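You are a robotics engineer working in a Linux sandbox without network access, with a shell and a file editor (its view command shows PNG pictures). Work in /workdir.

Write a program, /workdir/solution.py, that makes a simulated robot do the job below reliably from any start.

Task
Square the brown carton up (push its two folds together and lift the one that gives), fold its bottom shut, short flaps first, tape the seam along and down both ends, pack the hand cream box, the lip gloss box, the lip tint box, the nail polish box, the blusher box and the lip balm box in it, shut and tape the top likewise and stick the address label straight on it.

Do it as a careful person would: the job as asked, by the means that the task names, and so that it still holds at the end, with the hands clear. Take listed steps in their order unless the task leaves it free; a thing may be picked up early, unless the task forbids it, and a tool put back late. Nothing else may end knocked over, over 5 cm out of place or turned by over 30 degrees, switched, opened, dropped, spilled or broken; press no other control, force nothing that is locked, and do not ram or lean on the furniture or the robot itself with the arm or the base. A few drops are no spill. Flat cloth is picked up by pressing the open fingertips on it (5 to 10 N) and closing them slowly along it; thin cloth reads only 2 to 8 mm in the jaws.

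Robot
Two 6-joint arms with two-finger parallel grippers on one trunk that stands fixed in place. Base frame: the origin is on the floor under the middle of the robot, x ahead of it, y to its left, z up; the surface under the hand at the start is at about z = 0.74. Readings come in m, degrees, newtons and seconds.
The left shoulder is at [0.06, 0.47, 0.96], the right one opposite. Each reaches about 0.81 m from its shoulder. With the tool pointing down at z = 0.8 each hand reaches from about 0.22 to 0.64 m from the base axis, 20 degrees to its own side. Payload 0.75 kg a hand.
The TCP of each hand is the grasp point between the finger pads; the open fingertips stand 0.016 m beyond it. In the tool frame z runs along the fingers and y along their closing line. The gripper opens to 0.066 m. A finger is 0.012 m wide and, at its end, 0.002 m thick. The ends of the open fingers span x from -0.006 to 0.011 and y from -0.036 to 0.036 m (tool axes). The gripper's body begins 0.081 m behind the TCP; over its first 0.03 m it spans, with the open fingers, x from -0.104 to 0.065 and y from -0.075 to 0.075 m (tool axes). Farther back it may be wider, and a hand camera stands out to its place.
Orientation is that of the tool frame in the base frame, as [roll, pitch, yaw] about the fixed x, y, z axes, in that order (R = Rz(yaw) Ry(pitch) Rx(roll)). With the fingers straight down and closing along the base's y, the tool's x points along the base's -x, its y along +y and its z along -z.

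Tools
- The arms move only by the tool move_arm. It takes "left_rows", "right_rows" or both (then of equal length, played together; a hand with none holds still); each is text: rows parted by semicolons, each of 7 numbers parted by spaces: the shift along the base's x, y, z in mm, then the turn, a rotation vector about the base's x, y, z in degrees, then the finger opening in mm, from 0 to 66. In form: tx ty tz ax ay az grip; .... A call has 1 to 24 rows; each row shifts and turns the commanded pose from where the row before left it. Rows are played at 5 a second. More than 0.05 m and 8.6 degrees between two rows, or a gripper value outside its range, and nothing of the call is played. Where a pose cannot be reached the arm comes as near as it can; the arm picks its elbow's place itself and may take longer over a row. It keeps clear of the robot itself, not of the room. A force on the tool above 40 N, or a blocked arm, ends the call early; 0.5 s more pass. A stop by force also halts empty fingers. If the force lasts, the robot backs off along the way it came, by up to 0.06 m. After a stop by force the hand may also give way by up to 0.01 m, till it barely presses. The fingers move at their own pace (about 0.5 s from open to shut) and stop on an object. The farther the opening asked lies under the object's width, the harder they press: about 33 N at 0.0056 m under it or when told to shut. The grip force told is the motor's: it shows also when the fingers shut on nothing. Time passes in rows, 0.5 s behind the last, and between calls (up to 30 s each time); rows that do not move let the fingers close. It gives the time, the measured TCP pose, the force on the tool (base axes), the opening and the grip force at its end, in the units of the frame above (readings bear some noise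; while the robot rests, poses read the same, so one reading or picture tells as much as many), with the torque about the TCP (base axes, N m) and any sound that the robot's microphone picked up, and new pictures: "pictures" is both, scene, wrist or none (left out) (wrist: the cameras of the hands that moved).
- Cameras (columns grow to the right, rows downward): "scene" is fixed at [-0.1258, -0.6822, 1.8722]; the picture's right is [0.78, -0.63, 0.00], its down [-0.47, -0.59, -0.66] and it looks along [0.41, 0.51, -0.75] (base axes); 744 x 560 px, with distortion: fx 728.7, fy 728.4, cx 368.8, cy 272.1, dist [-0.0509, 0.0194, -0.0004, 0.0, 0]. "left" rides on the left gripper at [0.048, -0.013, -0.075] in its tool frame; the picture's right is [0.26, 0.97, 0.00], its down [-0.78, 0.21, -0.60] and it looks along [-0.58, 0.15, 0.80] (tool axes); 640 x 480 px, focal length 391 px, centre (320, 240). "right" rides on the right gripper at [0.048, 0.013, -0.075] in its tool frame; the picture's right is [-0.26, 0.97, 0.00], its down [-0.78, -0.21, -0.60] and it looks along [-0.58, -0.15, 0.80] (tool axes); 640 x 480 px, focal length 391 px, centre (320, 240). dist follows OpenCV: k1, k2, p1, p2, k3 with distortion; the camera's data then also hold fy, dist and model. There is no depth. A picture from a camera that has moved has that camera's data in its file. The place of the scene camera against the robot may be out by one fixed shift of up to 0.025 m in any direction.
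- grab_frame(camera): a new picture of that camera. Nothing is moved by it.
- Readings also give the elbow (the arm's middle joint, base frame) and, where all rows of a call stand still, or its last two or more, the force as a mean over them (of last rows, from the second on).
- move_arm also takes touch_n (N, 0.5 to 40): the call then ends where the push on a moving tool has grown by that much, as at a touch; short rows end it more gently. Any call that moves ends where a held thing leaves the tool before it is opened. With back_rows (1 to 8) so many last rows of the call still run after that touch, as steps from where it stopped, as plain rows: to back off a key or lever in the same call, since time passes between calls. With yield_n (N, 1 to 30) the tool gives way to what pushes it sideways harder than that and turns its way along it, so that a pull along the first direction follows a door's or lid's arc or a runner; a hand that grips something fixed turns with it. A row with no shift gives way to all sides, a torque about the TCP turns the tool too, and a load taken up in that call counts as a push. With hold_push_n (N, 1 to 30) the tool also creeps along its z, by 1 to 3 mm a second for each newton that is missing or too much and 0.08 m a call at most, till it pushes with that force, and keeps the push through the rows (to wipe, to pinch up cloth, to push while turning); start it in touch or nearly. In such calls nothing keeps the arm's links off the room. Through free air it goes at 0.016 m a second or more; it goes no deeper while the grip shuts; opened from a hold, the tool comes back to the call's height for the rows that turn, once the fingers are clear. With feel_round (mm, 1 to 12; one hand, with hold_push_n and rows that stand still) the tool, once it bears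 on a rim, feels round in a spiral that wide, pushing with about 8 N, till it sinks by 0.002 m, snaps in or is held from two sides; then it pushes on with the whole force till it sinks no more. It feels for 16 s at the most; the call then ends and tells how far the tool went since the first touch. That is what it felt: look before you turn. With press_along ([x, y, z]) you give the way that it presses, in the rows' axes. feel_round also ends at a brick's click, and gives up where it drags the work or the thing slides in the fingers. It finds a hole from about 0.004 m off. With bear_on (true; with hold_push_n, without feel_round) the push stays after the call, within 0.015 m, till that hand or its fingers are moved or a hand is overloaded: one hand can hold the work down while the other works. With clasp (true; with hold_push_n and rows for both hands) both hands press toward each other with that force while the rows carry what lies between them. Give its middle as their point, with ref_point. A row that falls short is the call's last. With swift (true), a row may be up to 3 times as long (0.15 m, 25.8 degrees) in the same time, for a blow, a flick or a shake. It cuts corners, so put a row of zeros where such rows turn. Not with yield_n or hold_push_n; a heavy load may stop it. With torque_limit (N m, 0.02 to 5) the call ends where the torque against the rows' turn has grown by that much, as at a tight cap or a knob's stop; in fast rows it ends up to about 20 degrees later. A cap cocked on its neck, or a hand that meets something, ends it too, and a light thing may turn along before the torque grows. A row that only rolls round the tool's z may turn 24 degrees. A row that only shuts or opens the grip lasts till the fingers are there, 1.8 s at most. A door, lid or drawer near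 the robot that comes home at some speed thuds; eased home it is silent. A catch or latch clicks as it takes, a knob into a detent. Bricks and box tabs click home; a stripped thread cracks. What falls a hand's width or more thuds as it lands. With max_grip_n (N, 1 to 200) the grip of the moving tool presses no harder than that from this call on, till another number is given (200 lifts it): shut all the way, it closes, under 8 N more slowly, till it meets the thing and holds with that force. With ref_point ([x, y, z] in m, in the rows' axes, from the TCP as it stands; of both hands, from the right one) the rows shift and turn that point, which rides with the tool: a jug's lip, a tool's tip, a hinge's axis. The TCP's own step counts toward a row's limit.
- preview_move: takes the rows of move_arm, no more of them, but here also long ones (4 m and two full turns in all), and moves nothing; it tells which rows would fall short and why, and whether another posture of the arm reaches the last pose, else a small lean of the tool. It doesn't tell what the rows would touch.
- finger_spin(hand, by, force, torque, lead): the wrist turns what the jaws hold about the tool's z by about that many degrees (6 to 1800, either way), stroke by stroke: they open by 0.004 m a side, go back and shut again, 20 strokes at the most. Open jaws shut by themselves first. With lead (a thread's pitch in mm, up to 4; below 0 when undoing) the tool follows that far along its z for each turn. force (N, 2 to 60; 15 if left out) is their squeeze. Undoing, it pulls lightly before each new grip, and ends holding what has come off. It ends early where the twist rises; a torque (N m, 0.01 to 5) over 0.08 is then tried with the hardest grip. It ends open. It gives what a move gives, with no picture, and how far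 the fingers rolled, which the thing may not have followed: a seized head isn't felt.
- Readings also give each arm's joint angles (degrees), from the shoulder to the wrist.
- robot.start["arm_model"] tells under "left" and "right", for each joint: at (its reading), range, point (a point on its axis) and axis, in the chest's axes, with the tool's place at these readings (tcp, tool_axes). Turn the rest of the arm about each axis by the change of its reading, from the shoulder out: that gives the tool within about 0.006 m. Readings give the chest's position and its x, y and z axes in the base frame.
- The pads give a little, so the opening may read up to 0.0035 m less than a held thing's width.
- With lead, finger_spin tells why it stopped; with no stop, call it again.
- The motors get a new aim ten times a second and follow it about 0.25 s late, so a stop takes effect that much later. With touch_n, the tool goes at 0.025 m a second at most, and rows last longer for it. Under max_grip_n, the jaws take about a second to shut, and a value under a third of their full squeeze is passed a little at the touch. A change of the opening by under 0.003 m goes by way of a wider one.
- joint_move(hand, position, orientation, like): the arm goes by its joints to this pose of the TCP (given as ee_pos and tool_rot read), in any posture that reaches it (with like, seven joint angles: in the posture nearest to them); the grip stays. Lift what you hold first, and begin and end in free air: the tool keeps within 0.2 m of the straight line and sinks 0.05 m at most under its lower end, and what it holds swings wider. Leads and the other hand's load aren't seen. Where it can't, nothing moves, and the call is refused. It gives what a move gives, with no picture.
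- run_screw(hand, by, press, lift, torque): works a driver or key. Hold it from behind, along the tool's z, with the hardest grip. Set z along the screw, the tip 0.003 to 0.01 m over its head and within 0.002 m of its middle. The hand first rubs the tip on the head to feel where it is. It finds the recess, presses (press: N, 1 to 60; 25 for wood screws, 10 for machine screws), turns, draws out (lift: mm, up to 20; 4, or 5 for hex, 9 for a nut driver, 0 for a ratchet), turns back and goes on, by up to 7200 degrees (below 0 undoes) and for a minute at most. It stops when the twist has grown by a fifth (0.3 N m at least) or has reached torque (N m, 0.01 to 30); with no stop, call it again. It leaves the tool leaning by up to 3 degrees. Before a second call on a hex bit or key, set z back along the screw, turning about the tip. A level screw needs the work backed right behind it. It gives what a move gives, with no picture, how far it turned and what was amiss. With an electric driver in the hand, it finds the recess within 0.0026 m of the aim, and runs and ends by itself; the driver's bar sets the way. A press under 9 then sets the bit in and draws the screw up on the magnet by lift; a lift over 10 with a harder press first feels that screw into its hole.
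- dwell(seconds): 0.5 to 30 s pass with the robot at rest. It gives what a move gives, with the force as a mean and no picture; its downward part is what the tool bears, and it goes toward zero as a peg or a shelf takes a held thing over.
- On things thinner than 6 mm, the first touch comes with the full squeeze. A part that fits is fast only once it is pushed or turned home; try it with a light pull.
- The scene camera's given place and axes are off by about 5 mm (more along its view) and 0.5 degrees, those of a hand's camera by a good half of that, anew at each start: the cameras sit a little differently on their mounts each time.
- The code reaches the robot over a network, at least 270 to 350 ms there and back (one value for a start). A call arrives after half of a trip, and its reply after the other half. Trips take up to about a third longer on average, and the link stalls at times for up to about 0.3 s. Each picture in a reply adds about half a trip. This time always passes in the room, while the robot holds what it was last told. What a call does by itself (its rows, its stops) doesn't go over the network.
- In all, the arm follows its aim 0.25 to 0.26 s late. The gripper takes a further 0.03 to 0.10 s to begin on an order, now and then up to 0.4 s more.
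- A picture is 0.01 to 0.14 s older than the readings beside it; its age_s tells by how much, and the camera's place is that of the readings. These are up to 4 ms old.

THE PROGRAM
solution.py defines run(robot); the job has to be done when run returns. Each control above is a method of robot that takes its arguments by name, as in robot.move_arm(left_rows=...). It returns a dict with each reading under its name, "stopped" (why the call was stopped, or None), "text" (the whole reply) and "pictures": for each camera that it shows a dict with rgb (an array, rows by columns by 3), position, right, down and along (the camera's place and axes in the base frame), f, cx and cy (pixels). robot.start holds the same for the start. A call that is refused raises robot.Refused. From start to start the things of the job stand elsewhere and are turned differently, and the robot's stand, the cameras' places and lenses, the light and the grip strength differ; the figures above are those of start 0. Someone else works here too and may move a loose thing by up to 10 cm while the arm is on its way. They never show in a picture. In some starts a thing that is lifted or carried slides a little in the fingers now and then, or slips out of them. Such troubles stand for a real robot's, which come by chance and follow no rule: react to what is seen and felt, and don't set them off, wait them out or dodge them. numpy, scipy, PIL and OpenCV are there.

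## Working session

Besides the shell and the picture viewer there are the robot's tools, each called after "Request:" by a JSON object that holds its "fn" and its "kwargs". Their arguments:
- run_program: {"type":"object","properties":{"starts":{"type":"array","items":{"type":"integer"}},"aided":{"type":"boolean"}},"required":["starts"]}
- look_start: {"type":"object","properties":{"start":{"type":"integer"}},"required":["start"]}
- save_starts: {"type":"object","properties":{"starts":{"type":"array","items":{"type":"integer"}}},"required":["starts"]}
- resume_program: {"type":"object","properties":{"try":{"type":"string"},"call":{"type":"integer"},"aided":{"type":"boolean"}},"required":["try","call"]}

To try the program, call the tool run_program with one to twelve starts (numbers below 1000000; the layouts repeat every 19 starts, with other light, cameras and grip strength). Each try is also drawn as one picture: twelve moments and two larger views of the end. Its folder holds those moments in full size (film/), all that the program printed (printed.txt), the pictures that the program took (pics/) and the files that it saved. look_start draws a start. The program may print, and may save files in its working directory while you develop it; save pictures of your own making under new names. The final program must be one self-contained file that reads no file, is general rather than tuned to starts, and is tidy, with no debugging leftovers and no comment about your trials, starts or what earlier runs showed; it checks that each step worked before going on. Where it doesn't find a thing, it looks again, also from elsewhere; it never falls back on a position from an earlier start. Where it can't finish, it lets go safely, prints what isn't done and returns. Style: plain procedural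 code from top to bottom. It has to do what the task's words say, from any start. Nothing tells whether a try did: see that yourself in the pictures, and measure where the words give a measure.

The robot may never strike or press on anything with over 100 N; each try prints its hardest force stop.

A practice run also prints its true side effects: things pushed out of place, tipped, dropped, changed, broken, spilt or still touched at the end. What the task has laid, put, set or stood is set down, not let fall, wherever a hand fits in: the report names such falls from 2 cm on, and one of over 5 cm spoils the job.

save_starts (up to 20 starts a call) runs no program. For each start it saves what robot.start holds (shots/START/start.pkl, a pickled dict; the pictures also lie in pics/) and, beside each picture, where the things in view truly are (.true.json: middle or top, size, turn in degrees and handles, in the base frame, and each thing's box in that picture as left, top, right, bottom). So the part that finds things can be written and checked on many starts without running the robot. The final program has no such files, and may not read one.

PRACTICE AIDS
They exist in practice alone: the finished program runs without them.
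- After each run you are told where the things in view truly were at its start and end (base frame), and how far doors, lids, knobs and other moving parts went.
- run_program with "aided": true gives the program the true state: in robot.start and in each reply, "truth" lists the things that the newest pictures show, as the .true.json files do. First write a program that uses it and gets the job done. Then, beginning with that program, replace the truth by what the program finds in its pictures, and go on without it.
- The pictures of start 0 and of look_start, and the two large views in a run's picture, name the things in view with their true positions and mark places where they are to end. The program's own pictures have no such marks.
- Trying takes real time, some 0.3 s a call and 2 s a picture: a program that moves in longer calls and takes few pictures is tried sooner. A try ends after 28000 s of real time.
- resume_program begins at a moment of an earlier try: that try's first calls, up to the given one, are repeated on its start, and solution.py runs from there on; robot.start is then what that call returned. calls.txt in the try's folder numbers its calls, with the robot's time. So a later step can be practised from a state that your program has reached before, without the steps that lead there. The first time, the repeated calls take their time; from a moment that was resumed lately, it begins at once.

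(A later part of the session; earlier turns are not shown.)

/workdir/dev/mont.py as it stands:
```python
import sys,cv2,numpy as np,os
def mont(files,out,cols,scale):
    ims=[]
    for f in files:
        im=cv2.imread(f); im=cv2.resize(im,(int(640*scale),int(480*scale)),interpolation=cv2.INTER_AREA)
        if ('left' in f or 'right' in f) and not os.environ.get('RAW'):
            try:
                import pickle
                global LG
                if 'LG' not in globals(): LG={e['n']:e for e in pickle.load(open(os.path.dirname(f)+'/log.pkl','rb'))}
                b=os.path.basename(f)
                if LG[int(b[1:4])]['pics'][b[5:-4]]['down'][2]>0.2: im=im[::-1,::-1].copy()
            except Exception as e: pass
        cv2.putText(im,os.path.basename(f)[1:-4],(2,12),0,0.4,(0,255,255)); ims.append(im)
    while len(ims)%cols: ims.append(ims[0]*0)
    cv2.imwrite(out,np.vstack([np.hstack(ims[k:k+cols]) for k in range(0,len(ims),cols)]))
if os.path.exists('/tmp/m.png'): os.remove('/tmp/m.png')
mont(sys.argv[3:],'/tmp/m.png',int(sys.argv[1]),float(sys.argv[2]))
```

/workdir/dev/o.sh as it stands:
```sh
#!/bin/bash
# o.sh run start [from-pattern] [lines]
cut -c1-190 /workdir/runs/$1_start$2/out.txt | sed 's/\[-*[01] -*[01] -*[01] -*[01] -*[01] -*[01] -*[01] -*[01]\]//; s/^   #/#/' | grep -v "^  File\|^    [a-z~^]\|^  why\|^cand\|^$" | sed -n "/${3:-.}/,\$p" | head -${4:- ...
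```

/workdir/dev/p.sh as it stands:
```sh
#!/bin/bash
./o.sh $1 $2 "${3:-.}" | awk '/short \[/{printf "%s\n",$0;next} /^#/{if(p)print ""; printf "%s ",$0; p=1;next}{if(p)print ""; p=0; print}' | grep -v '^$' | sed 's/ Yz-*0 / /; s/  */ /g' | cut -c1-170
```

Request:
{"fn": "resume_program", "kwargs": {"try": "054_start6", "call": 173, "aided": true}}

```text
start 6: the program ran to its end; ended at 1076 s after 222 calls; force stops 0; side effects: none; picture: runs/055_start6/film.png
truly, at the start (base frame, m): brown carton middle [0.393, 0.153, 0.742], turned -88.0 degrees; hand cream box middle [0.533, 0.43, 0.762], turned -89.0 degrees; brown carton inside top [0.351, 0.152, 0.813], turned -88.0 degrees; lip gloss box middle [0.531, 0.505, 0.758], turned -89.0 degrees; lip tint box middle [0.394, 0.352, 0.759], turned -89.0 degrees; nail polish box middle [0.534, 0.355, 0.762], turned -89.0 degrees; blusher box middle [0.393, 0.427, 0.757], turned -89.0 degrees; lip balm box middle [0.391, 0.502, 0.758], turned -89.0 degrees; address label middle [0.393, -0.34, 0.82], turned -80.0 degrees; brown carton back bottom flap middle [0.314, 0.01, 0.751], turned to 0.0 degrees (shut 90.0, open 0.0); brown carton back wall middle [0.398, 0.013, 0.751], turned to 178.0 degrees (shut 90.0, open 0.0); brown carton front bottom flap middle [0.309, 0.15, 0.742], turned to 0.0 degrees (shut 90.0, open 0.0); brown carton left bottom flap middle [0.312, 0.181, 0.748], turned to 0.0 degrees (shut 90.0, open 0.0); brown carton left wall middle [0.392, 0.183, 0.748], turned to 2.0 degrees (shut 90.0, open 0.0); brown carton back top flap middle [0.481, 0.016, 0.751], turned to 0.0 degrees (shut 90.0, open 0.0); white goods tray middle [0.463, 0.429, 0.746], turned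 -89.0 degrees
truly, at the end (base frame, m): brown carton middle [0.408, 0.053, 0.79], turned -36.0 degrees; address label middle [0.357, -0.015, 0.841], turned 57.0 degrees; brown carton left top flap middle [0.313, 0.033, 0.834], turned to 90.0 degrees (shut 90.0, open 0.0); brown carton back top flap middle [0.347, -0.035, 0.838], turned to 90.2 degrees (shut 90.0, open 0.0); brown carton front top flap middle [0.388, 0.024, 0.838], turned to 90.3 degrees (shut 90.0, open 0.0); brown carton back wall middle [0.326, -0.064, 0.79], turned to 90.6 degrees (shut 90.0, open 0.0); brown carton right top flap middle [0.421, -0.044, 0.834], turned to 90.0 degrees (shut 90.0, open 0.0); brown carton left wall middle [0.284, 0.054, 0.79], turned to 89.4 degrees (shut 90.0, open 0.0); brown carton right wall middle [0.45, -0.065, 0.79], turned to 89.4 degrees (shut 90.0, open 0.0); brown carton left bottom flap middle [0.313, 0.033, 0.745], turned to 89.7 degrees (shut 90.0, open 0.0); red tape gun middle [0.411, -0.193, 0.774], turned 10.0 degrees; white tool tray middle [0.426, -0.264, 0.746], turned -80.0 degrees; label feeder middle [0.343, -0.351, 0.782], turned -78.0 degrees; white goods tray middle [0.463, 0.429, 0.746], turned -89.0 degrees
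truly, parts that move: brown carton back bottom flap turns from 90 (shut) to 0 (open) degrees: 0 at the start, 0 to 90.3 on the way, 90 at the end; brown carton back wall turns from 90 (shut) to 0 (open) degrees: 178 at the start, 90.6 to 178 on the way, 90.6 at the end; brown carton front bottom flap turns from 90 (shut) to 0 (open) degrees: 0 at the start, 0 to 90.2 on the way, 90 at the end; brown carton left bottom flap turns from 90 (shut) to 0 (open) degrees: 0 at the start, 0 to 90 on the way, 89.7 at the end; brown carton left wall turns from 90 (shut) to 0 (open) degrees: 2 at the start, 2 to 89.4 on the way, 89.4 at the end; brown carton back top flap turns from 90 (shut) to 0 (open) degrees: 0 at the start, -126.5 to 90.4 on the way, 90.2 at the end; brown carton left top flap turns from 90 (shut) to 0 (open) degrees: -1.2 at the start, -120.8 to 137.2 on the way, 90 at the end; brown carton right bottom flap turns from 90 (shut) to 0 (open) degrees: 89.9 at the start, 89.6 to 89.9 on the way, 89.7 at the end
```

```bash
cd /workdir/dev; ./p.sh 055 6 | grep -v '^\[.*heard: rip' | sed 's/\[90 90 90 90 /[/' | cut -c1-110 | awk '/CKPT upright/{u=1} /CKPT spread/{u=0} !(u&&/^#/)' | head -200
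```

```text
bench [0.385 0.06 0.74 ]
#176 l[2 1 0] r[3 -3 1] box [420 57 859] X-84/-0 Yz-90 sh89 [0 -1 -0 -1] 
#177 l[-1 1 -3] r[1 -3 -5] box [418 57 862] X-83/-2 Yz-88 sh89 [0 -1 -0 -1] 
#178 l[-0 2 -1] r[1 -3 -1] box [410 59 891] X-85/-3 Yz-69 sh89 [0 -1 -0 -1] 
#179 l[-1 2 -1] r[1 -3 -0] box [407 60 880] X-87/-1 Yz-48 sh89 [0 -1 -0 -1] 
#180 l[-1 2 1] r[5 -4 7] box [421 61 865] X-87/-0 Yz-40 sh89 [0 -1 -0 -1] 
#181 l[1 2 1] r[7 -4 7] box [424 61 862] X-87/-0 Yz-36 sh89 [0 -2 -0 -1] 
#184 box [436 68 814] X-80/0 sh89 [0 -1 -0 -1] 
CKPT lying call 184 t 503.7
#188 l[1 -2 4] r[-0 -1 1] box [439 67 813] X-80/0 sh89 [-6 -1 1 -1] 
#189 l[1 1 -2] r[-1 -1 1] box [423 68 828] X-82/-0 Yz33 sh89 [-2 -1 1 -1] 
#190 l[1 2 -0] r[-1 -1 1] box [404 66 823] X-86/-1 Yz62 sh89 [-0 -1 1 -1] 
#191 l[1 3 1] r[-1 -1 1] box [388 64 800] X-90/-1 Yz88 sh89 [-1 -1 1 -1] 
#192 l[3 1 6] r[-1 -1 1] box [388 61 791] X-89/-1 Yz89 sh89 [1 -1 1 -1] 
#196 box [389 62 790] X-90/-0 Yz90 sh89 [1 -1 1 -1] 
CKPT upright call 196 t 531.3
CKPT spread call 219 t 602.2
hand cream box [ 0.019 -1. 0.016 -1. 0.005 -1. -0.007 -1. ]
#227 l[0 -3 2] r[-2 -0 1] box [387 64 790] X-90/-0 Yz90 sh89 [-72 -72 -75 -72] 
lip gloss box [ 0.008 -1. 0.006 -1. -0.005 -1. -0.016 -1. ]
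#236 l[5 -5 7] r[-3 -0 1] box [387 64 790] X-90/-0 Yz90 sh89 [-72 -72 -75 -72] 
lip tint box [ 0.011 0.008 0.008 -0.003 -0.003 -0.019 -0.014 -0.026]
#245 l[2 -1 1] r[-3 -0 2] box [387 64 790] X-90/0 Yz90 sh89 [-72 -72 -75 -72] 
nail polish box [ 0.018 -1. 0.016 0.002 0.005 -0.01 -0.007 -0.029]
#254 l[8 -6 28] r[-3 -0 1] box [390 59 790] X-90/0 Yz90 sh89 [-72 -72 -75 -72] 
[256] stopped in row 4 (left hand): the held thing left the tool; the commanded pose is now the measured one
blusher box [ 0.035 -1. 0.027 -1. 0.009 -1. -1. -1. ]
#263 l[-0 -3 2] r[-3 -0 2] box [390 59 790] X-90/-0 Yz90 sh89 [-72 -72 -75 -72] 
lip balm box [ 0.039 -1. 0.027 -1. 0.008 -1. -1. -1. ]
#272 l[1 -2 2] r[-3 -1 2] box [390 59 790] X-90/-0 Yz90 sh89 [-72 -72 -75 -72] 
#275 box [390 59 790] X-90/-0 Yz90 sh89 [-72 -72 -75 -72] 
CKPT packed call 275 t 744.3
#277 l[0 0 -0] r[2 2 2] box [391 60 790] X-89/0 Yz90 sh89 [-72 -72 -75 -72] 
#278 l[-0 -0 -3] r[-0 2 -3] box [391 60 790] X-89/-0 Yz90 sh89 [-72 -69 -75 -67] 
#279 l[1 -0 -1] r[2 1 1] box [392 60 790] X-89/0 Yz90 sh89 [-72 -34 -75 -33] 
#280 l[-2 -3 -1] r[-3 4 2] box [391 60 790] X-89/-0 Yz90 sh89 [-72 6 -75 6] 
#281 l[-1 -0 -2] r[-1 2 1] box [391 60 790] X-89/-0 Yz90 sh89 [-71 23 -75 24] 
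#282 l[-1 0 -1] r[-1 2 1] box [391 60 790] X-89/-0 Yz90 sh89 [-71 47 -75 48] 
#283 l[0 3 -1] r[0 -1 -0] box [391 60 790] X-89/-0 Yz90 sh89 [-71 72 -75 72] 
#284 l[0 -3 1] r[-0 4 5] box [391 60 790] X-89/-0 Yz90 sh89 [-71 90 -75 95] 
#285 l[4 1 1] r[3 -2 1] box [391 60 790] X-89/-0 Yz90 sh89 [-71 132 -75 131] 
#286 l[4 -2 4] r[5 0 4] box [391 60 790] X-89/-0 Yz90 sh89 [-71 145 -75 137] 
#287 box [391 60 790] X-89/0 Yz90 sh89 [-71 146 -75 137] 
#288 box [391 60 790] X-89/-0 Yz90 sh89 [-71 88 -75 83] 
#290 box [391 59 790] X-89/0 Yz90 sh89 [-71 88 -75 83] 
CKPT short2 call 290 t 784.7
taping place [0.37 0.006 0.74 ] 150.0 0.015589321397279088
#293 l[3 3 -2] r[1 -2 0] box [391 60 790] X-89/-0 Yz90 sh89 [-71 88 -75 83] 
#294 l[1 3 -4] r[0 -2 0] box [386 43 790] X-73/-0 Yz90 sh89 [-71 88 -75 83] 
#295 l[-1 2 -5] r[1 -2 1] box [378 24 790] X-54/-0 Yz90 sh89 [-71 88 -75 83] 
#296 l[-2 2 -2] r[4 -5 1] box [371 -0 791] X-37/-1 Yz89 sh89 [-71 88 -75 83] 
#297 l[-2 1 -2] r[5 -5 1] box [371 -0 791] X-37/-1 Yz89 sh89 [-71 88 -75 83] 
#300 box [371 -1 790] X-38/-0 Yz90 sh89 [-71 88 -75 82] 
CKPT shoved2 call 300 t 807.8
#303 l[2 -0 1] r[1 -1 -1] box [371 -1 790] X-38/-0 Yz90 sh89 [-71 88 -76 82] 
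#304 l[-1 -1 -3] r[1 -1 -1] box [371 -1 790] X-38/-0 Yz90 sh89 [-69 88 -71 82] 
#305 l[-6 -9 2] r[2 2 4] box [372 0 790] X-39/-0 Yz90 sh89 [-23 88 -34 82] 
#306 l[-11 -10 -3] r[3 -0 1] box [371 -0 790] X-38/-0 Yz90 sh89 [20 88 3 83] 
#307 l[-5 -4 1] r[1 -2 -1] box [366 -6 790] X-37/-0 Yz90 sh89 [22 88 30 83] 
#308 l[-7 -6 1] r[0 -1 -1] box [366 -6 790] X-37/-0 Yz90 sh89 [49 88 53 87] 
#309 l[-3 -3 2] r[-2 -2 -3] box [366 -6 790] X-37/0 Yz90 sh89 [69 89 78 89] 
#310 l[-3 -3 3] r[-2 -0 3] box [366 -6 790] X-37/0 Yz90 sh89 [90 90 90 90] 
#311 box [366 -6 790] X-37/0 Yz90 sh89 [90 90 90 90] 
#312 box [366 -6 790] X-37/0 Yz90 sh89 [41 88 39 86] 
#315 box [366 -6 790] X-37/0 Yz90 sh89 [41 88 39 86] 
CKPT long2 call 315 t 854.3
 hold gamma 39 tip [-39. -17. -7.] twist -0 roller [ 0.464 -0.117 0.827] tilt 79
#325 box [366 -6 790] X-37/0 Yz90 sh89 [41 88 39 86] 
CKPT ready1 call 325 t 888.3
#326 l[-2 0 -0] r[-1 1 2] box [366 -6 790] X-37/-0 Yz90 sh89 [56 88 53 88] 
#327 l[-2 1 1] r[-1 1 2] box [366 -6 790] X-37/0 Yz90 sh89 [90 90 90 90] 
roll -0.135 -0.050 -3 #329 miss [-0.6 0. -5.6] w 0.0218
 hold gamma 38 tip [-40. -17. -7.] twist 0 roller [ 0.474 -0.088 0.784] tilt 89
roll -0.115 -0.044 -3 #330 miss [-0.9 0.6 -6.8] w 0.0218
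 hold gamma 38 tip [-40. -16. -7.] twist 0 roller [ 0.458 -0.076 0.787] tilt 90
roll -0.116 -0.044 -3 #331 miss [ 6.5 0.5 -7.3] w 0.0217
 hold gamma 39 tip [-40. -17. -7.] twist -2 roller [ 0.458 -0.074 0.785] tilt 89
roll -0.109 -0.044 -3 #332 miss [ 3.1 1.1 -7.2] w 0.022
 hold gamma 38 tip [-41. -17. -8.] twist -3 roller [ 0.458 -0.076 0.785] tilt 90
[333] heard: snap, rip
roll -0.106 -0.019 -3 #333 miss [ 2.1 -3.5 -10.7] w 0.0225
 hold gamma 39 tip [-41. -17. -7.] twist -4 roller [ 0.458 -0.075 0.805] tilt 90
roll -0.106 0.003 -3 #334 miss [ 2.1 -2.6 -11.3] w 0.0225
 hold gamma 39 tip [-41. -17. -7.] twist -4 roller [ 0.458 -0.077 0.827] tilt 90
roll -0.115 0.006 -3 #335 miss [ 4.8 -0.1 -3.7] w 0.0219
 hold gamma 40 tip [-41. -16. -7.] twist -2 roller [ 0.459 -0.072 0.839] tilt 90
roll -0.110 0.030 0 #336 miss [ 0.4 -1.5 -7.9] w 0.0213
 hold gamma 39 tip [-42. -16. -7.] twist -1 roller [ 0.455 -0.072 0.858] tilt 90
roll -0.075 0.030 0 #337 miss [ 0.2 1.6 -4.3] w 0.0213
 hold gamma 39 tip [-42. -15. -7.] twist -1 roller [ 0.427 -0.05 0.861] tilt 90
roll -0.075 0.012 0 #339 miss [0.1 1.8 1.8] w 0.0213
 hold gamma 38 tip [-41. -16. -7.] twist 0 roller [ 0.425 -0.051 0.851] tilt 89
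roll -0.030 0.014 10 #340 miss [-3.9 -2.1 0.7] w 0.0213
 hold gamma 38 tip [-42. -16. -9.] twist 0 roller [ 0.388 -0.031 0.851] tilt 89
#340 box [366 -6 790] X-37/0 Yz90 sh89 [90 90 90 90] 
#343 l[3 1 1] r[2 -4 1] box [366 -6 790] X-37/0 Yz90 sh89 [90 90 90 90] 
roll 0.040 0.014 25 #344 miss [-12.4 -0.5 0.5] w 0.0213
 hold gamma 38 tip [-42. -16. -10.] twist -1 roller [0.344 0.005 0.851] tilt 89
roll 0.090 0.014 50 #345 miss [-7.1 -5.7 -2. ] w 0.0213
 hold gamma 38 tip [-43. -15. -11.] twist -2 roller [0.299 0.032 0.852] tilt 88
roll 0.112 0.014 56 #346 miss [-2.5 -4.4 -4.7] w 0.0213
 hold gamma 38 tip [-42. -15. -11.] twist -1 roller [0.275 0.05 0.848] tilt 89
roll 0.115 -0.002 56 #347 miss [ 4.4 0.1 -1.4] w 0.0213
 hold gamma 39 tip [-43. -15. -11.] twist -0 roller [0.271 0.062 0.833] tilt 91
roll 0.115 -0.002 56 #348 miss [ 1.3 0.8 -3. ] w 0.0213
 hold gamma 38 tip [-43. -15. -11.] twist 1 roller [0.271 0.061 0.829] tilt 91
roll 0.116 -0.002 56 #349 miss [-10.5 5.8 -3.4] w 0.0226
 hold gamma 38 tip [-43. -15. -11.] twist 5 roller [0.273 0.065 0.82 ] tilt 92
roll 0.106 -0.002 56 #350 miss [ -7.8 3.9 -13.5] w 0.0236
 hold gamma 35 tip [-43. -15. -11.] twist 8 roller [0.266 0.057 0.804] tilt 91
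roll 0.098 -0.020 54 #351 miss [-0.3 2.8 -7.3] w 0.0236
 hold gamma 35 tip [-44. -15. -12.] twist 8 roller [0.265 0.055 0.793] tilt 91
roll 0.098 -0.034 50 #352 miss [ 0.4 3.9 -7.2] w 0.0236
 hold gamma 34 tip [-44. -15. -11.] twist 8 roller [0.263 0.057 0.78 ] tilt 91
#352 box [366 -6 790] X-37/-0 Yz90 sh89 [90 90 90 90] 
roll 0.120 -0.036 50 #353 miss [1.4 0.6 1.1] w 0.0228
 hold gamma 36 tip [-46. -15. -11.] twist 4 roller [0.256 0.064 0.791] tilt 90
heard rip snap, rip rip rip rip, rip rip, rip, rip rip, rip, rip rip rip rip, snap
#353 box [366 -6 790] X-37/-0 Yz90 sh89 [90 90 90 90] 
roll 0.150 -0.060 26 #354 miss [ 0.5 -1.1 -7.1] w 0.0219
 hold gamma 39 tip [-46. -16. -11.] twist 2 roller [0.239 0.085 0.764] tilt 89
roll 0.150 0.040 25 #355 miss [ 0.3 -0.8 -8. ] w 0.0217
 hold gamma 38 tip [-45. -16. -11.] twist 3 roller [0.238 0.085 0.864] tilt 89
 hold gamma 27 tip [-47. -19. -12.] twist 1 roller [ 0.568 -0.219 0.775] tilt 19
 #361 r t 973.5 p [ 0.377 -0.219 0.836] err [0.5 2.3 1.4] [ 0.5 -0.2 0.2] F [-1.3, 0.4, 4.8] [-0.25, -0.03, -0
 hold gamma 8 tip [-48. -18. -11.] twist -0 roller [ 0.563 -0.219 0.774] tilt 0
 #362 r t 976.1 p [ 0.366 -0.222 0.775] err [-0.7 0.6 0.8] [0.2 0.1 0.3] F [0.4, -0.3, 9.9] [0.01, 0.41, -0.06
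#368 box [366 -6 790] X-37/-0 Yz90 sh89 [90 90 90 90] 
CKPT taped2 call 368 t 993.4
skew -54.0 [np.float64(0.003596883050205291), np.float64(0.0011391084863472886)]
 label #373 s/f/h [-228 -249 -19] yaw -80.0 seam 143 tilt 0 [0.819, 0.821] w 0.0297
 label #375 s/f/h [-202 -279 71] yaw -79.0 seam 143 tilt 50 [0.867, 0.952] w 0.0
 label #378 s/f/h [10 -16 104] yaw 55.0 seam 143 tilt 39 [0.91, 0.977] w 0.0
 label #380 s/f/h [5 -13 12] yaw 55.0 seam 143 tilt 8 [0.84, 0.863] w 0.0
 label #383 s/f/h [4 -13 12] yaw 55.0 seam 143 tilt 11 [0.839, 0.863] w 0.0
 label #385 s/f/h [2 -12 2] yaw 55.0 seam 143 tilt 5 [0.839, 0.843] w 0.0121
 label #387 s/f/h [-3 -14 2] yaw 56.0 seam 143 tilt 0 [0.84, 0.842] w 0.0121
 label #389 s/f/h [-3 -14 2] yaw 56.0 seam 143 tilt 0 [0.839, 0.842] w 0.0121
 label #391 s/f/h [-4 -14 2] yaw 56.0 seam 143 tilt 0 [0.839, 0.842] w 0.0121
 label #392 s/f/h [-3 -12 2] yaw 57.0 seam 143 tilt 0 [0.839, 0.842] w 0.0121
#395 box [371 -8 790] X-36/-0 Yz90 sh89 [90 90 90 90] 
CKPT label call 395 t 1075.5
CKPT end call 395 t 1075.5
```

```bash
cd /workdir/dev; D=../runs/055_start6; ls $D/p3*.png $D/p27*.png | tr '\n' ' '; python3 mont.py 3 0.75 $D/p275_left.png $D/p364_right.png $D/p368_left.png $D/p392_left.png $D/p395_left.png $D/p395_right.png 2>&1 | tail -2
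```

```text
../runs/055_start6/p275_left.png ../runs/055_start6/p300_right.png ../runs/055_start6/p313_left.png ../runs/055_start6/p315_right.png ../runs/055_start6/p324_left.png ../runs/055_start6/p325_scene.png ../runs/055_start6/p328_left.png ../runs/055_start6/p338_left.png ../runs/055_start6/p341_left.png ../runs/055_start6/p365_right.png ../runs/055_start6/p368_left.png ../runs/055_start6/p378_left.png ../runs/055_start6/p379_right.png ../runs/055_start6/p381_left.png ../runs/055_start6/p392_left.png ../runs/055_start6/p394_left.png ../runs/055_start6/p395_right.png cv2.error: OpenCV(4.12.0) /io/opencv/modules/imgproc/src/resize.cpp:4208: error: (-215:Assertion failed) !ssize.empty() in function 'resize'
```

```bash
cd /workdir/dev; D=../runs/055_start6; python3 mont.py 3 0.75 $D/p275_left.png $D/p365_right.png $D/p368_left.png $D/p378_left.png $D/p394_left.png $D/p395_right.png
```

```text
(no output)
```

View /tmp/m.png

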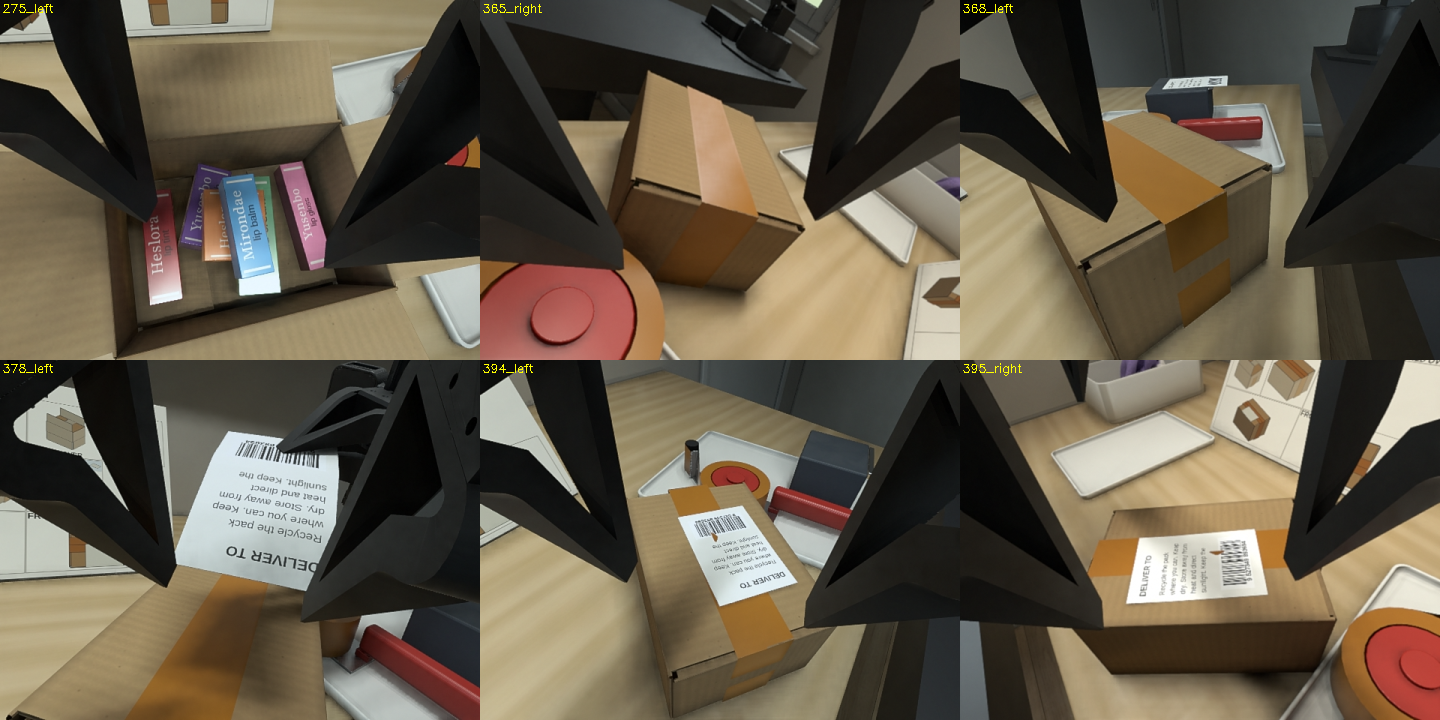

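```bash
cd /workdir/dev
python3 - <<'E'
import cv2,numpy as np
a=cv2.imread('../runs/055_start6/p365_right.png')[200:400,160:450]; b=cv2.imread('../runs/055_start6/p368_left.png')[250:450,150:440]
f=lambda i:cv2.resize((255*(i/255.)**0.6).astype('uint8'),None,fx=2.5,fy=2.5,interpolation=cv2.INTER_CUBIC)
cv2.imwrite('/tmp/m.png',np.hstack([f(a),f(b)]))
E
cat b_vision.py e_survey.py f_see.py
```

```text
# ---------------------------------------------------------------- cameras

CAMERA_AT = {h: vec(0.0483, -0.0128 * SIDE[h], -0.075) for h in HANDS}
CAMERA_AXES = {h: tool(vec(-0.577, 0.153 * SIDE[h], 0.802), x=vec(0.256 * SIDE[h], 0.967, 0)) for h in HANDS}
FINGER_CORNERS = np.array([[0.008, -0.0337, TIP], [0.008, 0.0337, TIP]])


def shot_of(name, reply):
    """A picture with what is needed to tell later where its camera truly was."""
    picture = reply["pictures"][name]
    u, _, v = np.linalg.svd(np.column_stack([picture[k] for k in ("right", "down", "along")]))
    rgb = np.asarray(picture["rgb"])
    logs = np.log(cv2.GaussianBlur(rgb.astype(np.float32), (0, 0), 0.9) + 2)
    shot = {"name": name, "rgb": rgb, "at": np.array(picture["position"], float), "axes": u @ v,
            "f": vec(picture["f"], picture.get("fy", picture["f"])), "centre": vec(picture["cx"], picture["cy"]),
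            "dist": np.array(picture.get("dist", np.zeros(5)), float), "light": logs.mean(2),
            "red": logs[..., 0] - 1.3 * logs[..., 1] + 0.3 * logs[..., 2], "warm": logs[..., 0] - logs[..., 2],
            "q": {h: read_joints(h, reply) for h in HANDS}, "width": {h: reply[h + "_width"] for h in HANDS}}
    return shot


def snap(name):
    last = S["reply"]
    return shot_of(name, last if name in (last.get("pictures") or {}) else call("grab_frame", camera=name))


def camera(shot, offset=None, mount=None):
    """The true place and axes of a picture's camera, with its lens."""
    name = shot["name"]
    mount = S["mount"][name] if mount is None else mount
    if name == "scene":
        at, axes = shot["at"] + mount[:3], turn(mount[3:]) @ shot["axes"]
    else:
        p0, R0 = fk(name, shot["q"][name])
        p1, R1 = fk(name, shot["q"][name] + (S["offset"][name] if offset is None else offset))
        at = p1 + R1 @ (R0.T @ (shot["at"] - p0) + mount[:3])
        axes = R1 @ turn(mount[3:]) @ R0.T @ shot["axes"]
    return {"at": at, "axes": axes, "f": shot["f"], "centre": shot["centre"], "dist": shot["dist"]}


def project(cam, points):
    d = (np.asarray(points) - cam["at"]) @ cam["axes"]
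    xy = d[..., :2] / np.maximum(d[..., 2:], 1e-3)
    r2 = np.minimum((xy ** 2).sum(-1, keepdims=True), 1.5)
    return cam["centre"] + cam["f"] * xy * (1 + cam["dist"][0] * r2 + cam["dist"][1] * r2 ** 2)


def on_level(cam, pixels, z):
    """Where the rays through these pixels meet the level plane at height z."""
    xy = (np.asarray(pixels, float) - cam["centre"]) / cam["f"]
    xy = xy / (1 + cam["dist"][0] * (xy ** 2).sum(-1, keepdims=True))
    rays = np.concatenate([xy, np.ones_like(xy[..., :1])], -1) @ cam["axes"].T
    return cam["at"] + rays * (z - cam["at"][2]) / rays[..., 2:]


def sample(image, pixels, outside=np.nan):
    return map_coordinates(image, [pixels[..., 1], pixels[..., 0]], order=1, cval=outside, output=np.float32)


def view_pose(hand, eye, target, roll=0.0):
    """Tool pose that has the camera at eye and the target in the clear part of its picture."""
    along = unit(target - eye)
    outward = heading(bearing(eye - SHOULDER[hand]) + roll)
    R = tool(along, y=outward + 0.5 * EZ) @ turn(-0.13 * EX) @ CAMERA_AXES[hand].T
    return eye - R @ CAMERA_AT[hand], R


def dark_mask(shot):
    """Pixels that show the robot, the floor or other large dark and colourless things."""
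    if "dark" not in shot:
        level = np.percentile(shot["light"], 85)
        dark = (shot["light"] < level - 1.5) | ((shot["light"] < level - 0.75) & (shot["warm"] < 0.33))
        size = 5 if shot["name"] == "scene" else 11
        dark = cv2.morphologyEx(dark.astype(np.uint8), cv2.MORPH_OPEN, np.ones((size, size)))
        shot["dark"] = cv2.dilate(dark, np.ones((5, 5))).astype(np.float32)
    return shot["dark"]


def least_squares(residuals, x, sigma, x0=None, steps=4):
    """Gauss-Newton with a Cauchy loss on the residuals and a normal prior around x0."""
    x0 = x.copy() if x0 is None else x0
    free = np.nonzero(sigma > 0)[0]
    for _ in range(steps):
        r = residuals(x)
        J = np.column_stack([(residuals(x + np.eye(len(x))[k] * 1e-5) - r) / 1e-5 for k in free])
        w = 1 / (1 + r ** 2)
        H = J.T @ (J * w[:, None]) + np.diag(sigma[free] ** -2.0)
        x = x.copy()
        x[free] -= np.linalg.solve(H, J.T @ (w * r) + (x - x0)[free] / sigma[free] ** 2)
    return x


# ---------------------------------------------------------------- the carton as twelve boards

LONG, SHORT, DEEP, FLAP, BOARD = 0.2, 0.14, 0.096, 0.072, 0.003
FLAT = rad(2.4)


def boards(p, R, shear, flaps):
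    """Centres, axes and half sizes of the four walls, the bottom flaps and the top flaps.

    p is the middle of the inner face of the front wall. In R, x runs along that wall to the
    fold that gives, y from bottom to top and z into the carton. Each four go front, right,
    back, left; a flap's angle is 0 in line with its wall and 90 degrees when shut."""
    up = vec(np.cos(shear), 0, np.sin(shear))
    corner = [-LONG / 2 * EX, LONG / 2 * EX, LONG / 2 * EX + SHORT * up, -LONG / 2 * EX + SHORT * up]
    centres, axes, halves = np.zeros((12, 3)), np.zeros((12, 3, 3)), np.zeros((12, 3))
    for k, along in enumerate((EX, up, -EX, -up)):
        inward = vec(-along[2], 0, along[0])
        length, hinge = ((LONG, DEEP / 2), (SHORT, DEEP / 2 - 0.0035))[k % 2]
        centres[k] = corner[k] + along * length / 2 - inward * BOARD / 2
        axes[k], halves[k] = (along, EY, inward), (length / 2, DEEP / 2, BOARD / 2)
        for n, end in ((k + 4, -EY), (k + 8, EY)):
            c, s = np.cos(flaps[n - 4]), np.sin(flaps[n - 4])
            out = end * c + inward * s
            centres[n] = centres[k] + end * hinge + out * FLAP / 2
            axes[n], halves[n] = (along, out, inward * c - end * s), (length / 2 - BOARD, FLAP / 2, BOARD / 2)
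    return p + centres @ R.T, axes @ R.T, halves


def flat_carton(x, y, yaw):
    return boards(vec(x, y, TABLE + BOARD), rot_z(yaw), FLAT, np.zeros(8))


def first_hit(boxes, eye, points):
    """How far along the way from eye to each point (1 is the point) a box is first met."""
    centres, axes, halves = boxes
    start = np.einsum("bij,bj->bi", axes, eye - centres)[:, None]
    way = (points - eye) @ axes.transpose(0, 2, 1) + 1e-12
    a, b = (-halves[:, None] - start) / way, (halves[:, None] - start) / way
    enter, leave = np.minimum(a, b).max(2), np.maximum(a, b).min(2)
    return np.where((enter < leave) & (leave > 0), enter, np.inf).min(0)


def edge_samples(halves, spacing):
    """Points on the edges of boxes, in each box's own axes: box, point, direction."""
    rows = []
    for k, half in enumerate(halves):
        for i in range(3):
            count = int(2 * half[i] / spacing)
            for a in (-1, 1):
                for b in (-1, 1):
                    for t in (np.arange(count) + 0.5) / max(count, 1) * 2 - 1:
                        rows.append([k, *np.roll([t, a, b], i) * half, i])
    rows = np.array(rows)
    return rows[:, 0].astype(int), rows[:, 1:4], rows[:, 4].astype(int)


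def on_boxes(boxes, index, local):
    return boxes[0][index] + np.einsum("ni,nij->nj", local, boxes[1][index])


def outline(boxes, cam, spacing=0.009):
    """Edge points that lie on the boxes' outline in a picture, with the outward normals there."""
    index, local, axis = edge_samples(boxes[2], spacing)
    points = on_boxes(boxes, index, local)
    out = np.cross(points - cam["at"], boxes[1][index, axis])
    out /= norm(out, axis=1)[:, None] + 1e-12
    free = [np.isinf(first_hit(boxes, cam["at"], points + out * d)) for d in (2e-4, -2e-4)]
    out[free[1]] *= -1
    keep = (free[0] ^ free[1]) & np.isinf(first_hit(boxes, cam["at"], points + out * 0.004))
    keep &= (points - cam["at"]) @ cam["axes"][:, 2] > 0.03
    return index[keep], local[keep], points[keep], boxes[1][index, axis][keep], out[keep]


def profiles(images, cam, points, along, out, reach):
    """Pixels of edge points, unit normals there, and each image sampled along those normals."""
    pixels = project(cam, points)
    t = project(cam, points + along * 1e-4) - pixels
    t /= norm(t, axis=1)[:, None] + 1e-12
    n = t[:, ::-1] * (1, -1)
    n *= np.where(((project(cam, points + out * 1e-4) - pixels) * n).sum(1) < 0, -1, 1)[:, None]
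    steps = np.arange(-reach - 3, reach + 4)
    grid = (pixels[:, None, None] + n[:, None, None] * steps[None, :, None, None]
            + t[:, None, None] * np.array([-3, -1, 1, 3])[None, None, :, None])
    return pixels, n, [sample(image, grid).mean(2) for image in images]


def peaks(score):
    """Sub-pixel place (from the middle) and height of the highest value in each row."""
    score = np.nan_to_num(score)
    rows, k = np.arange(len(score)), np.clip(score.argmax(1), 1, score.shape[1] - 2)
    a, b, c = score[rows, k - 1], score[rows, k], score[rows, k + 1]
    return k + np.clip((a - c) / np.minimum(2 * (a - 2 * b + c), -1e-9), -0.5, 0.5) - score.shape[1] // 2, b


def fall(values):
    """How much the values drop across each place of their rows, three places in from the ends."""
    return (values[:, 1:-5] + values[:, 2:-4] - values[:, 4:-2] - values[:, 5:-1]) / 2


def flat_matches(shot, cam, boxes, reach):
    """Points of the flat carton's outline and slits, and the lines in the picture they lie on."""
    index, local, points, along, out = outline(boxes, cam)
    own = np.nanmedian(sample(shot["red"], project(cam, on_boxes(boxes, index, local * 0.5))))
    red = np.clip(shot["red"], own - 0.05, own + 0.015)
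    pixels, n, (red, dark) = profiles((red, dark_mask(shot)), cam, points, along, out, reach)
    shift, height = peaks(fall(red) * (dark[:, :-6] + dark[:, 6:] == 0))
    good = height > 0.009
    slit_index = np.repeat([6, 10], 10)
    slit_local = np.tile(np.linspace([0.1, -0.028, 0], [0.1, 0.028, 0], 10), (2, 1))
    axes = boxes[1][slit_index]
    slit_pixels, m, (light,) = profiles((shot["light"],), cam, on_boxes(boxes, slit_index, slit_local),
                                        axes[:, 1], axes[:, 0], reach + 2)
    slit_shift, depth = peaks(np.minimum(light[:, :-10], light[:, 10:]) - light[:, 5:-5])
    deep = depth > 0.12
    normals = np.vstack([n[good], m[deep]])
    found = np.vstack([(pixels + n * shift[:, None])[good], (slit_pixels + m * slit_shift[:, None])[deep]])
    return (np.concatenate([index[good], slit_index[deep]]), np.vstack([local[good], slit_local[deep]]),
            normals, (found * normals).sum(1))


def misfit(cam, boxes, match):
    index, local, normals, offsets = match
    return (project(cam, on_boxes(boxes, index, local)) * normals).sum(1) - offsets


# ---------------------------------------------------------------- finding the flat carton, calibrating

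def table_map(shot, cam, z, cell=0.004):
    """Grid of points over the table, and their pixels in a picture."""
    x, y = np.meshgrid(np.arange(0.08, 0.84, cell), np.arange(-0.5, 0.56, cell), indexing="ij")
    points = np.stack([x, y, np.full_like(x, z)], -1)
    pixels = project(cam, points)
    pixels[(points - cam["at"]) @ cam["axes"][:, 2] < 0.03] = -9
    return points, pixels


def search_flat(shot, cam, near=None, reach=0.06):
    """Best place (x, y, yaw) of the flat carton in one picture, and how well it fits."""
    points, pixels = table_map(shot, cam, TABLE + 0.009)
    red, warm, light = (sample(shot[k], pixels) for k in ("red", "warm", "light"))
    seen = sample(dark_mask(shot), pixels, 1.0) == 0
    brown = seen & (np.nan_to_num(warm) > 0.6 * np.nanmedian(warm[seen]))
    level = np.median(red[brown])
    red = np.where(seen, np.clip(red, level - 0.06, level + 0.06), np.nan)
    steps = [np.nan_to_num(np.clip(np.roll(red, -1, k) - np.roll(red, 1, k), -0.03, 0.03)) / 0.03 for k in (0, 1)]
    inner = cv2.erode(brown.astype(np.uint8), np.ones((3, 3))) > 0
    groove = cv2.morphologyEx(np.nan_to_num(light), cv2.MORPH_BLACKHAT, np.ones((5, 5))) * inner
    layers = [cv2.GaussianBlur(v.astype(np.float32), (0, 0), 1.2)
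              for v in (*steps, np.clip(groove / 0.3, 0, 1), seen & ~brown)]
    u, v = np.meshgrid(*[np.arange(-56, 57) * 0.004] * 2, indexing="ij")
    best = (-np.inf, None)
    for yaw in rad(np.arange(0, 360, 3)) if near is None else near[2] + rad(np.arange(-150 * reach, 151 * reach, 1.5)):
        a, b = u * np.cos(yaw) + v * np.sin(yaw), v * np.cos(yaw) - u * np.sin(yaw)
        inside = np.clip(np.minimum(0.168 - abs(a), 0.119 - abs(b)) / 0.004 + 0.5, 0, 1)
        slit = np.clip(1 - abs(a + 0.03) / 0.004, 0, 1) * (abs(b) > 0.048) * (abs(b) < 0.116)
        kernels = (*np.gradient(inside), 2 * slit, -0.1 * inside)
        score = sum(cv2.filter2D(m, -1, k.astype(np.float32), borderType=cv2.BORDER_CONSTANT)
                    for m, k in zip(layers, kernels))
        if near is not None:
            score -= 999 * (norm(points - vec(*near[:2], TABLE) - 0.07 * heading(near[2]), axis=-1) > reach)
        k = np.unravel_index(score.argmax(), score.shape)
        if score[k] > best[0]:
            best = (score[k], vec(*(points[k] - 0.07 * heading(yaw))[:2], wrap(yaw)))
    return best[1], best[0]


def match_flat_alone(shot, near):
    """Match the flat carton in one picture whose camera may be a few degrees off."""
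    cam = camera(shot)
    boxes = flat_carton(*search_flat(shot, cam, near)[0])
    x, middle = np.zeros(6), boxes[0].mean(0)

    def shifted(x):
        return dict(cam, at=middle + turn(x[3:]) @ (cam["at"] - middle) + x[:3], axes=turn(x[3:]) @ cam["axes"])

    for reach in (12, 8, 5, 3):
        match = flat_matches(shot, shifted(x), boxes, reach)
        x = least_squares(lambda x: misfit(shifted(x), boxes, match) / (reach / 4), x,
                          vec(0.006, 0.006, 0.006, 0.03, 0.03, 0.03), np.zeros(6), 2)
    return match


def finger_corners(hand, shots):
    """Pixels of the two open fingertips' upper corners; the fingers are dark in all pictures."""
    light = np.max([s["light"] for s in shots], 0)
    cam, (p, R) = camera(shots[0]), fk(hand, shots[0]["q"][hand] + S["offset"][hand])
    corners = []
    for guess, side in zip(project(cam, p + FINGER_CORNERS @ R.T).astype(int), (1, -1)):
        patch = np.exp(light[guess[1] - 40:guess[1] + 40, guess[0] - 40:guess[0] + 40])
        rows, columns = np.nonzero(patch < np.mean(np.percentile(patch, [5, 60])))
        k = np.argmax(columns * side * (1.0 if side == SIDE[hand] else 0.3) - rows)
        corners.append(guess - 40 + (columns[k], rows[k]))
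    return np.array(corners, float)


def calibrate(shots, place):
    """Joint offsets, camera mounts and the flat carton's place, from several pictures of it."""
    matches = [match_flat_alone(s, place) for s in shots]
    own = {h: [s for s in shots if s["name"] == h] for h in HANDS}
    corners = {h: finger_corners(h, own[h]) for h in HANDS}
    arm = [*rad([1.3, 0.4, 0.4, 2.8, 1.5, 2.8]), *[0.003] * 3, *[0.005] * 3]
    sigma = vec(*arm, *arm, 1, 1, 1)
    x0 = vec(*np.zeros(24), *place)

    def parts(x):
        return {"left": (x[:6], x[6:12]), "right": (x[12:18], x[18:24])}

    def residuals(x, scale):
        boxes, part = flat_carton(*x[24:]), parts(x)
        r = [misfit(camera(s, *part[s["name"]]), boxes, m) / scale for s, m in zip(shots, matches)]
        for h in HANDS:
            p, R = fk(h, own[h][0]["q"][h] + part[h][0])
            seen = project(camera(own[h][0], *part[h]), p + FINGER_CORNERS @ R.T)
            r.append(np.tile((seen - corners[h]).ravel() / (2 * scale), 12))
        return np.concatenate(r)

    x = x0
    for scale in (20, 8, 3):
        x = least_squares(lambda x: residuals(x, scale), x, sigma, x0, 2)
    for reach in (5, 3):
        matches = [flat_matches(s, camera(s, *parts(x)[s["name"]]), flat_carton(*x[24:]), reach) for s in shots]
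        x = least_squares(lambda x: residuals(x, 1.5), x, sigma, x0, 2)
    fits = [np.sum(abs(misfit(camera(s, *parts(x)[s["name"]]), flat_carton(*x[24:]), m)) < 1.5)
            for s, m in zip(shots, matches)]
    return parts(x), x[24:], fits


# ---------------------------------------------------------------- first look

def hand_points(p, R):
    """A few points on the outside of the gripper and its cameras."""
    local = [(0, 0.036, TIP), (0, -0.036, TIP), (0.065, 0, -0.08), (-0.104, 0, -0.085), (-0.1, 0, -0.125),
             (0.025, 0.075, -0.08), (0.025, -0.075, -0.08), (-0.025, 0.075, -0.08), (-0.025, -0.075, -0.08)]
    return p + np.array(local) @ R.T


def clear_above(hand, q0, q1, floor):
    """Whether the gripper keeps above a height, and off the card, on a way by the joints."""
    points = np.vstack([hand_points(*fk(hand, q0 + (q1 - q0) * t)) for t in np.linspace(0, 1, 12)])
    return points[:, 2].min() > floor and np.all(points[:, 0] < 0.60 + 0.4 * np.minimum(points[:, 2] - TABLE, 0.3))


def view_posture(hand, eye, target, roll, near, floor=0.87):
    """A posture that looks at the target from eye, or from a place nearer to the shoulder."""
    for back in np.arange(0, 0.21, 0.03):
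        place = eye - back * heading(bearing(eye - SHOULDER[hand]))
        for share in (1, 0.6, 0.2):
            q = ik(hand, *view_pose(hand, place, target, roll * share))
            if q is not None and q[4] > 0.3 and abs(q[3]) < 1.5 and q[2] > 0.65 and clear_above(hand, q, q, floor):
                return q
    return None


def vote_on_flat(shots):
    """The place of the flat carton that most pictures agree on."""
    found = [search_flat(s, camera(s)) for s in shots]

    def backers(place):
        return [(p, score) for p, score in found
                if norm(flat_middle(p) - flat_middle(place)) < 0.06 and abs(wrap(p[2] - place[2])) < rad(20)]

    best = max((backers(p) for p, _ in found), key=lambda group: sum(score for _, score in group))
    yaw = bearing(sum(heading(p[2]) for p, _ in best))
    return vec(*(np.mean([flat_middle(p) for p, _ in best], 0) - 0.07 * heading(yaw))[:2], yaw)


def survey():
    """Find the flat carton and calibrate both arms and their cameras on it."""
    for h in HANDS:
        if not jump(h, parked(h)):
            raise Unfinished("the %s arm does not move" % h)
    middle, shots = vec(0.42, 0.02, TABLE), []
    for h in HANDS:
        s = SIDE[h]
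        views = (((-0.04, 0.22 * s, 0.29), 0), ((0.02, 0.12 * s, 0.28), -70 * s), ((-0.08, 0.10 * s, 0.27), 20 * s),
                 ((-0.16, 0.02 * s, 0.28), 90 * s), ((-0.19, 0.12 * s, 0.25), 0))
        for shift, roll in views:
            q = view_posture(h, middle + shift, middle, rad(roll), S["q"][h])
            if q is not None and clear_above(h, S["q"][h], q, 0.85):
                swing({h: [q]}, rest=2, pictures="wrist")
                shots.append(snap(h))
                if len(shots) == 1:
                    middle = np.clip(flat_middle(vote_on_flat(shots)), (0.34, -0.1, TABLE), (0.5, 0.1, TABLE))
        swing({h: [parked(h)]})
    parts, place, fits = calibrate(shots, vote_on_flat(shots[::2]))
    for h, (offset, mount) in parts.items():
        S["mount"][h], S["offset"][h], S["q"][h] = mount, offset, S["q"][h] + offset
    S["flat"] = place
    print("carton at", place, '%.1f'%deg(place[2]), ints(fits))


# ---------------------------------------------------------------- looking at the carton

def both_views(target, height=0.27):
    """Pictures of a place by both hands, each from its own side."""
    shots = [look(h, target + vec(-0.08, 0.17 * SIDE[h], height), target) for h in HANDS]
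    return [s for s in shots if s is not None]


def see_flat():
    """Measure the flat carton's place anew."""
    shots = both_views(flat_middle(S["flat"]))
    place, _ = max((search_flat(s, camera(s), S["flat"], 0.16) for s in shots), key=lambda found: found[1])
    for reach in (10, 6, 3):
        matches = [flat_matches(s, camera(s), flat_carton(*place), reach) for s in shots]
        place = least_squares(lambda x: np.concatenate([misfit(camera(s), flat_carton(*x), m) * 3 / reach
                                                        for s, m in zip(shots, matches)]), place, np.ones(3), steps=2)
    S["flat"] = place
    t=T('brown carton'); say('see_flat',place[:2]-S['off'][:2],deg(place[2]),t and (t['centre'],t['yaw']))
```

View /tmp/m.png

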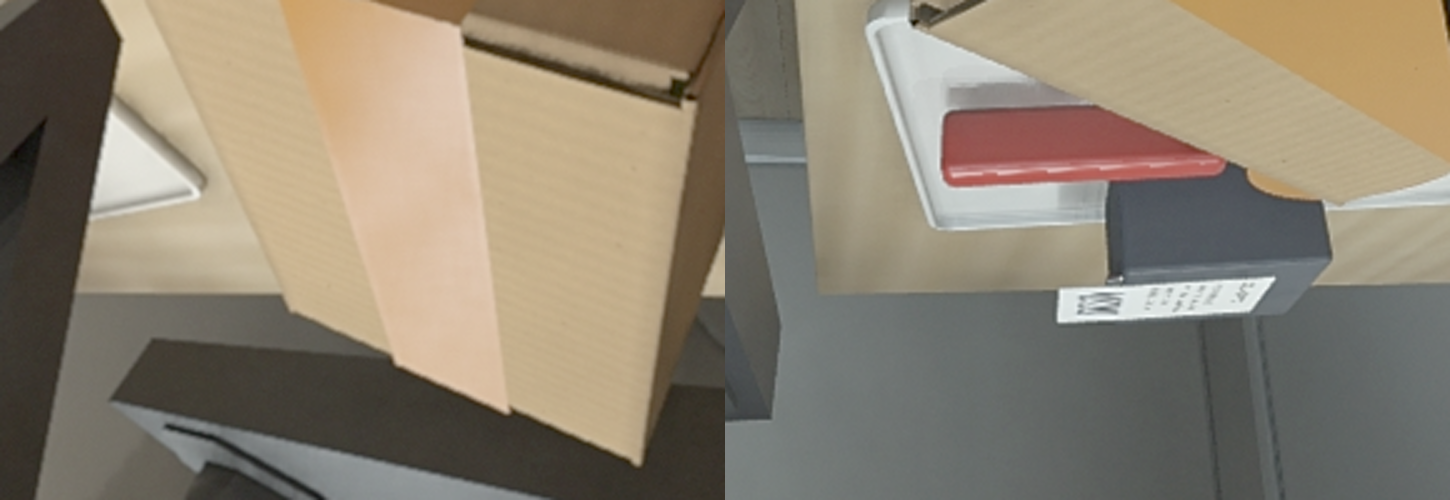

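```bash
cd /workdir/dev; cat mont.py; python3 - <<'E'
import cv2,numpy as np
a=cv2.imread('../runs/055_start6/p365_right.png')[60:260,180:470]; b=cv2.imread('../runs/055_start6/p368_left.png')[20:220,200:490]
f=lambda i:cv2.resize((255*(i/255.)**0.6).astype('uint8'),None,fx=2.2,fy=2.2,interpolation=cv2.INTER_CUBIC)
cv2.imwrite('/tmp/m.png',np.hstack([f(a),f(b)]))
E
```

```text
import sys,cv2,numpy as np,os
def mont(files,out,cols,scale):
    ims=[]
    for f in files:
        im=cv2.imread(f); im=cv2.resize(im,(int(640*scale),int(480*scale)),interpolation=cv2.INTER_AREA)
        if ('left' in f or 'right' in f) and not os.environ.get('RAW'):
            try:
                import pickle
                global LG
                if 'LG' not in globals(): LG={e['n']:e for e in pickle.load(open(os.path.dirname(f)+'/log.pkl','rb'))}
                b=os.path.basename(f)
                if LG[int(b[1:4])]['pics'][b[5:-4]]['down'][2]>0.2: im=im[::-1,::-1].copy()
            except Exception as e: pass
        cv2.putText(im,os.path.basename(f)[1:-4],(2,12),0,0.4,(0,255,255)); ims.append(im)
    while len(ims)%cols: ims.append(ims[0]*0)
    cv2.imwrite(out,np.vstack([np.hstack(ims[k:k+cols]) for k in range(0,len(ims),cols)]))
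if os.path.exists('/tmp/m.png'): os.remove('/tmp/m.png')
mont(sys.argv[3:],'/tmp/m.png',int(sys.argv[1]),float(sys.argv[2]))
```

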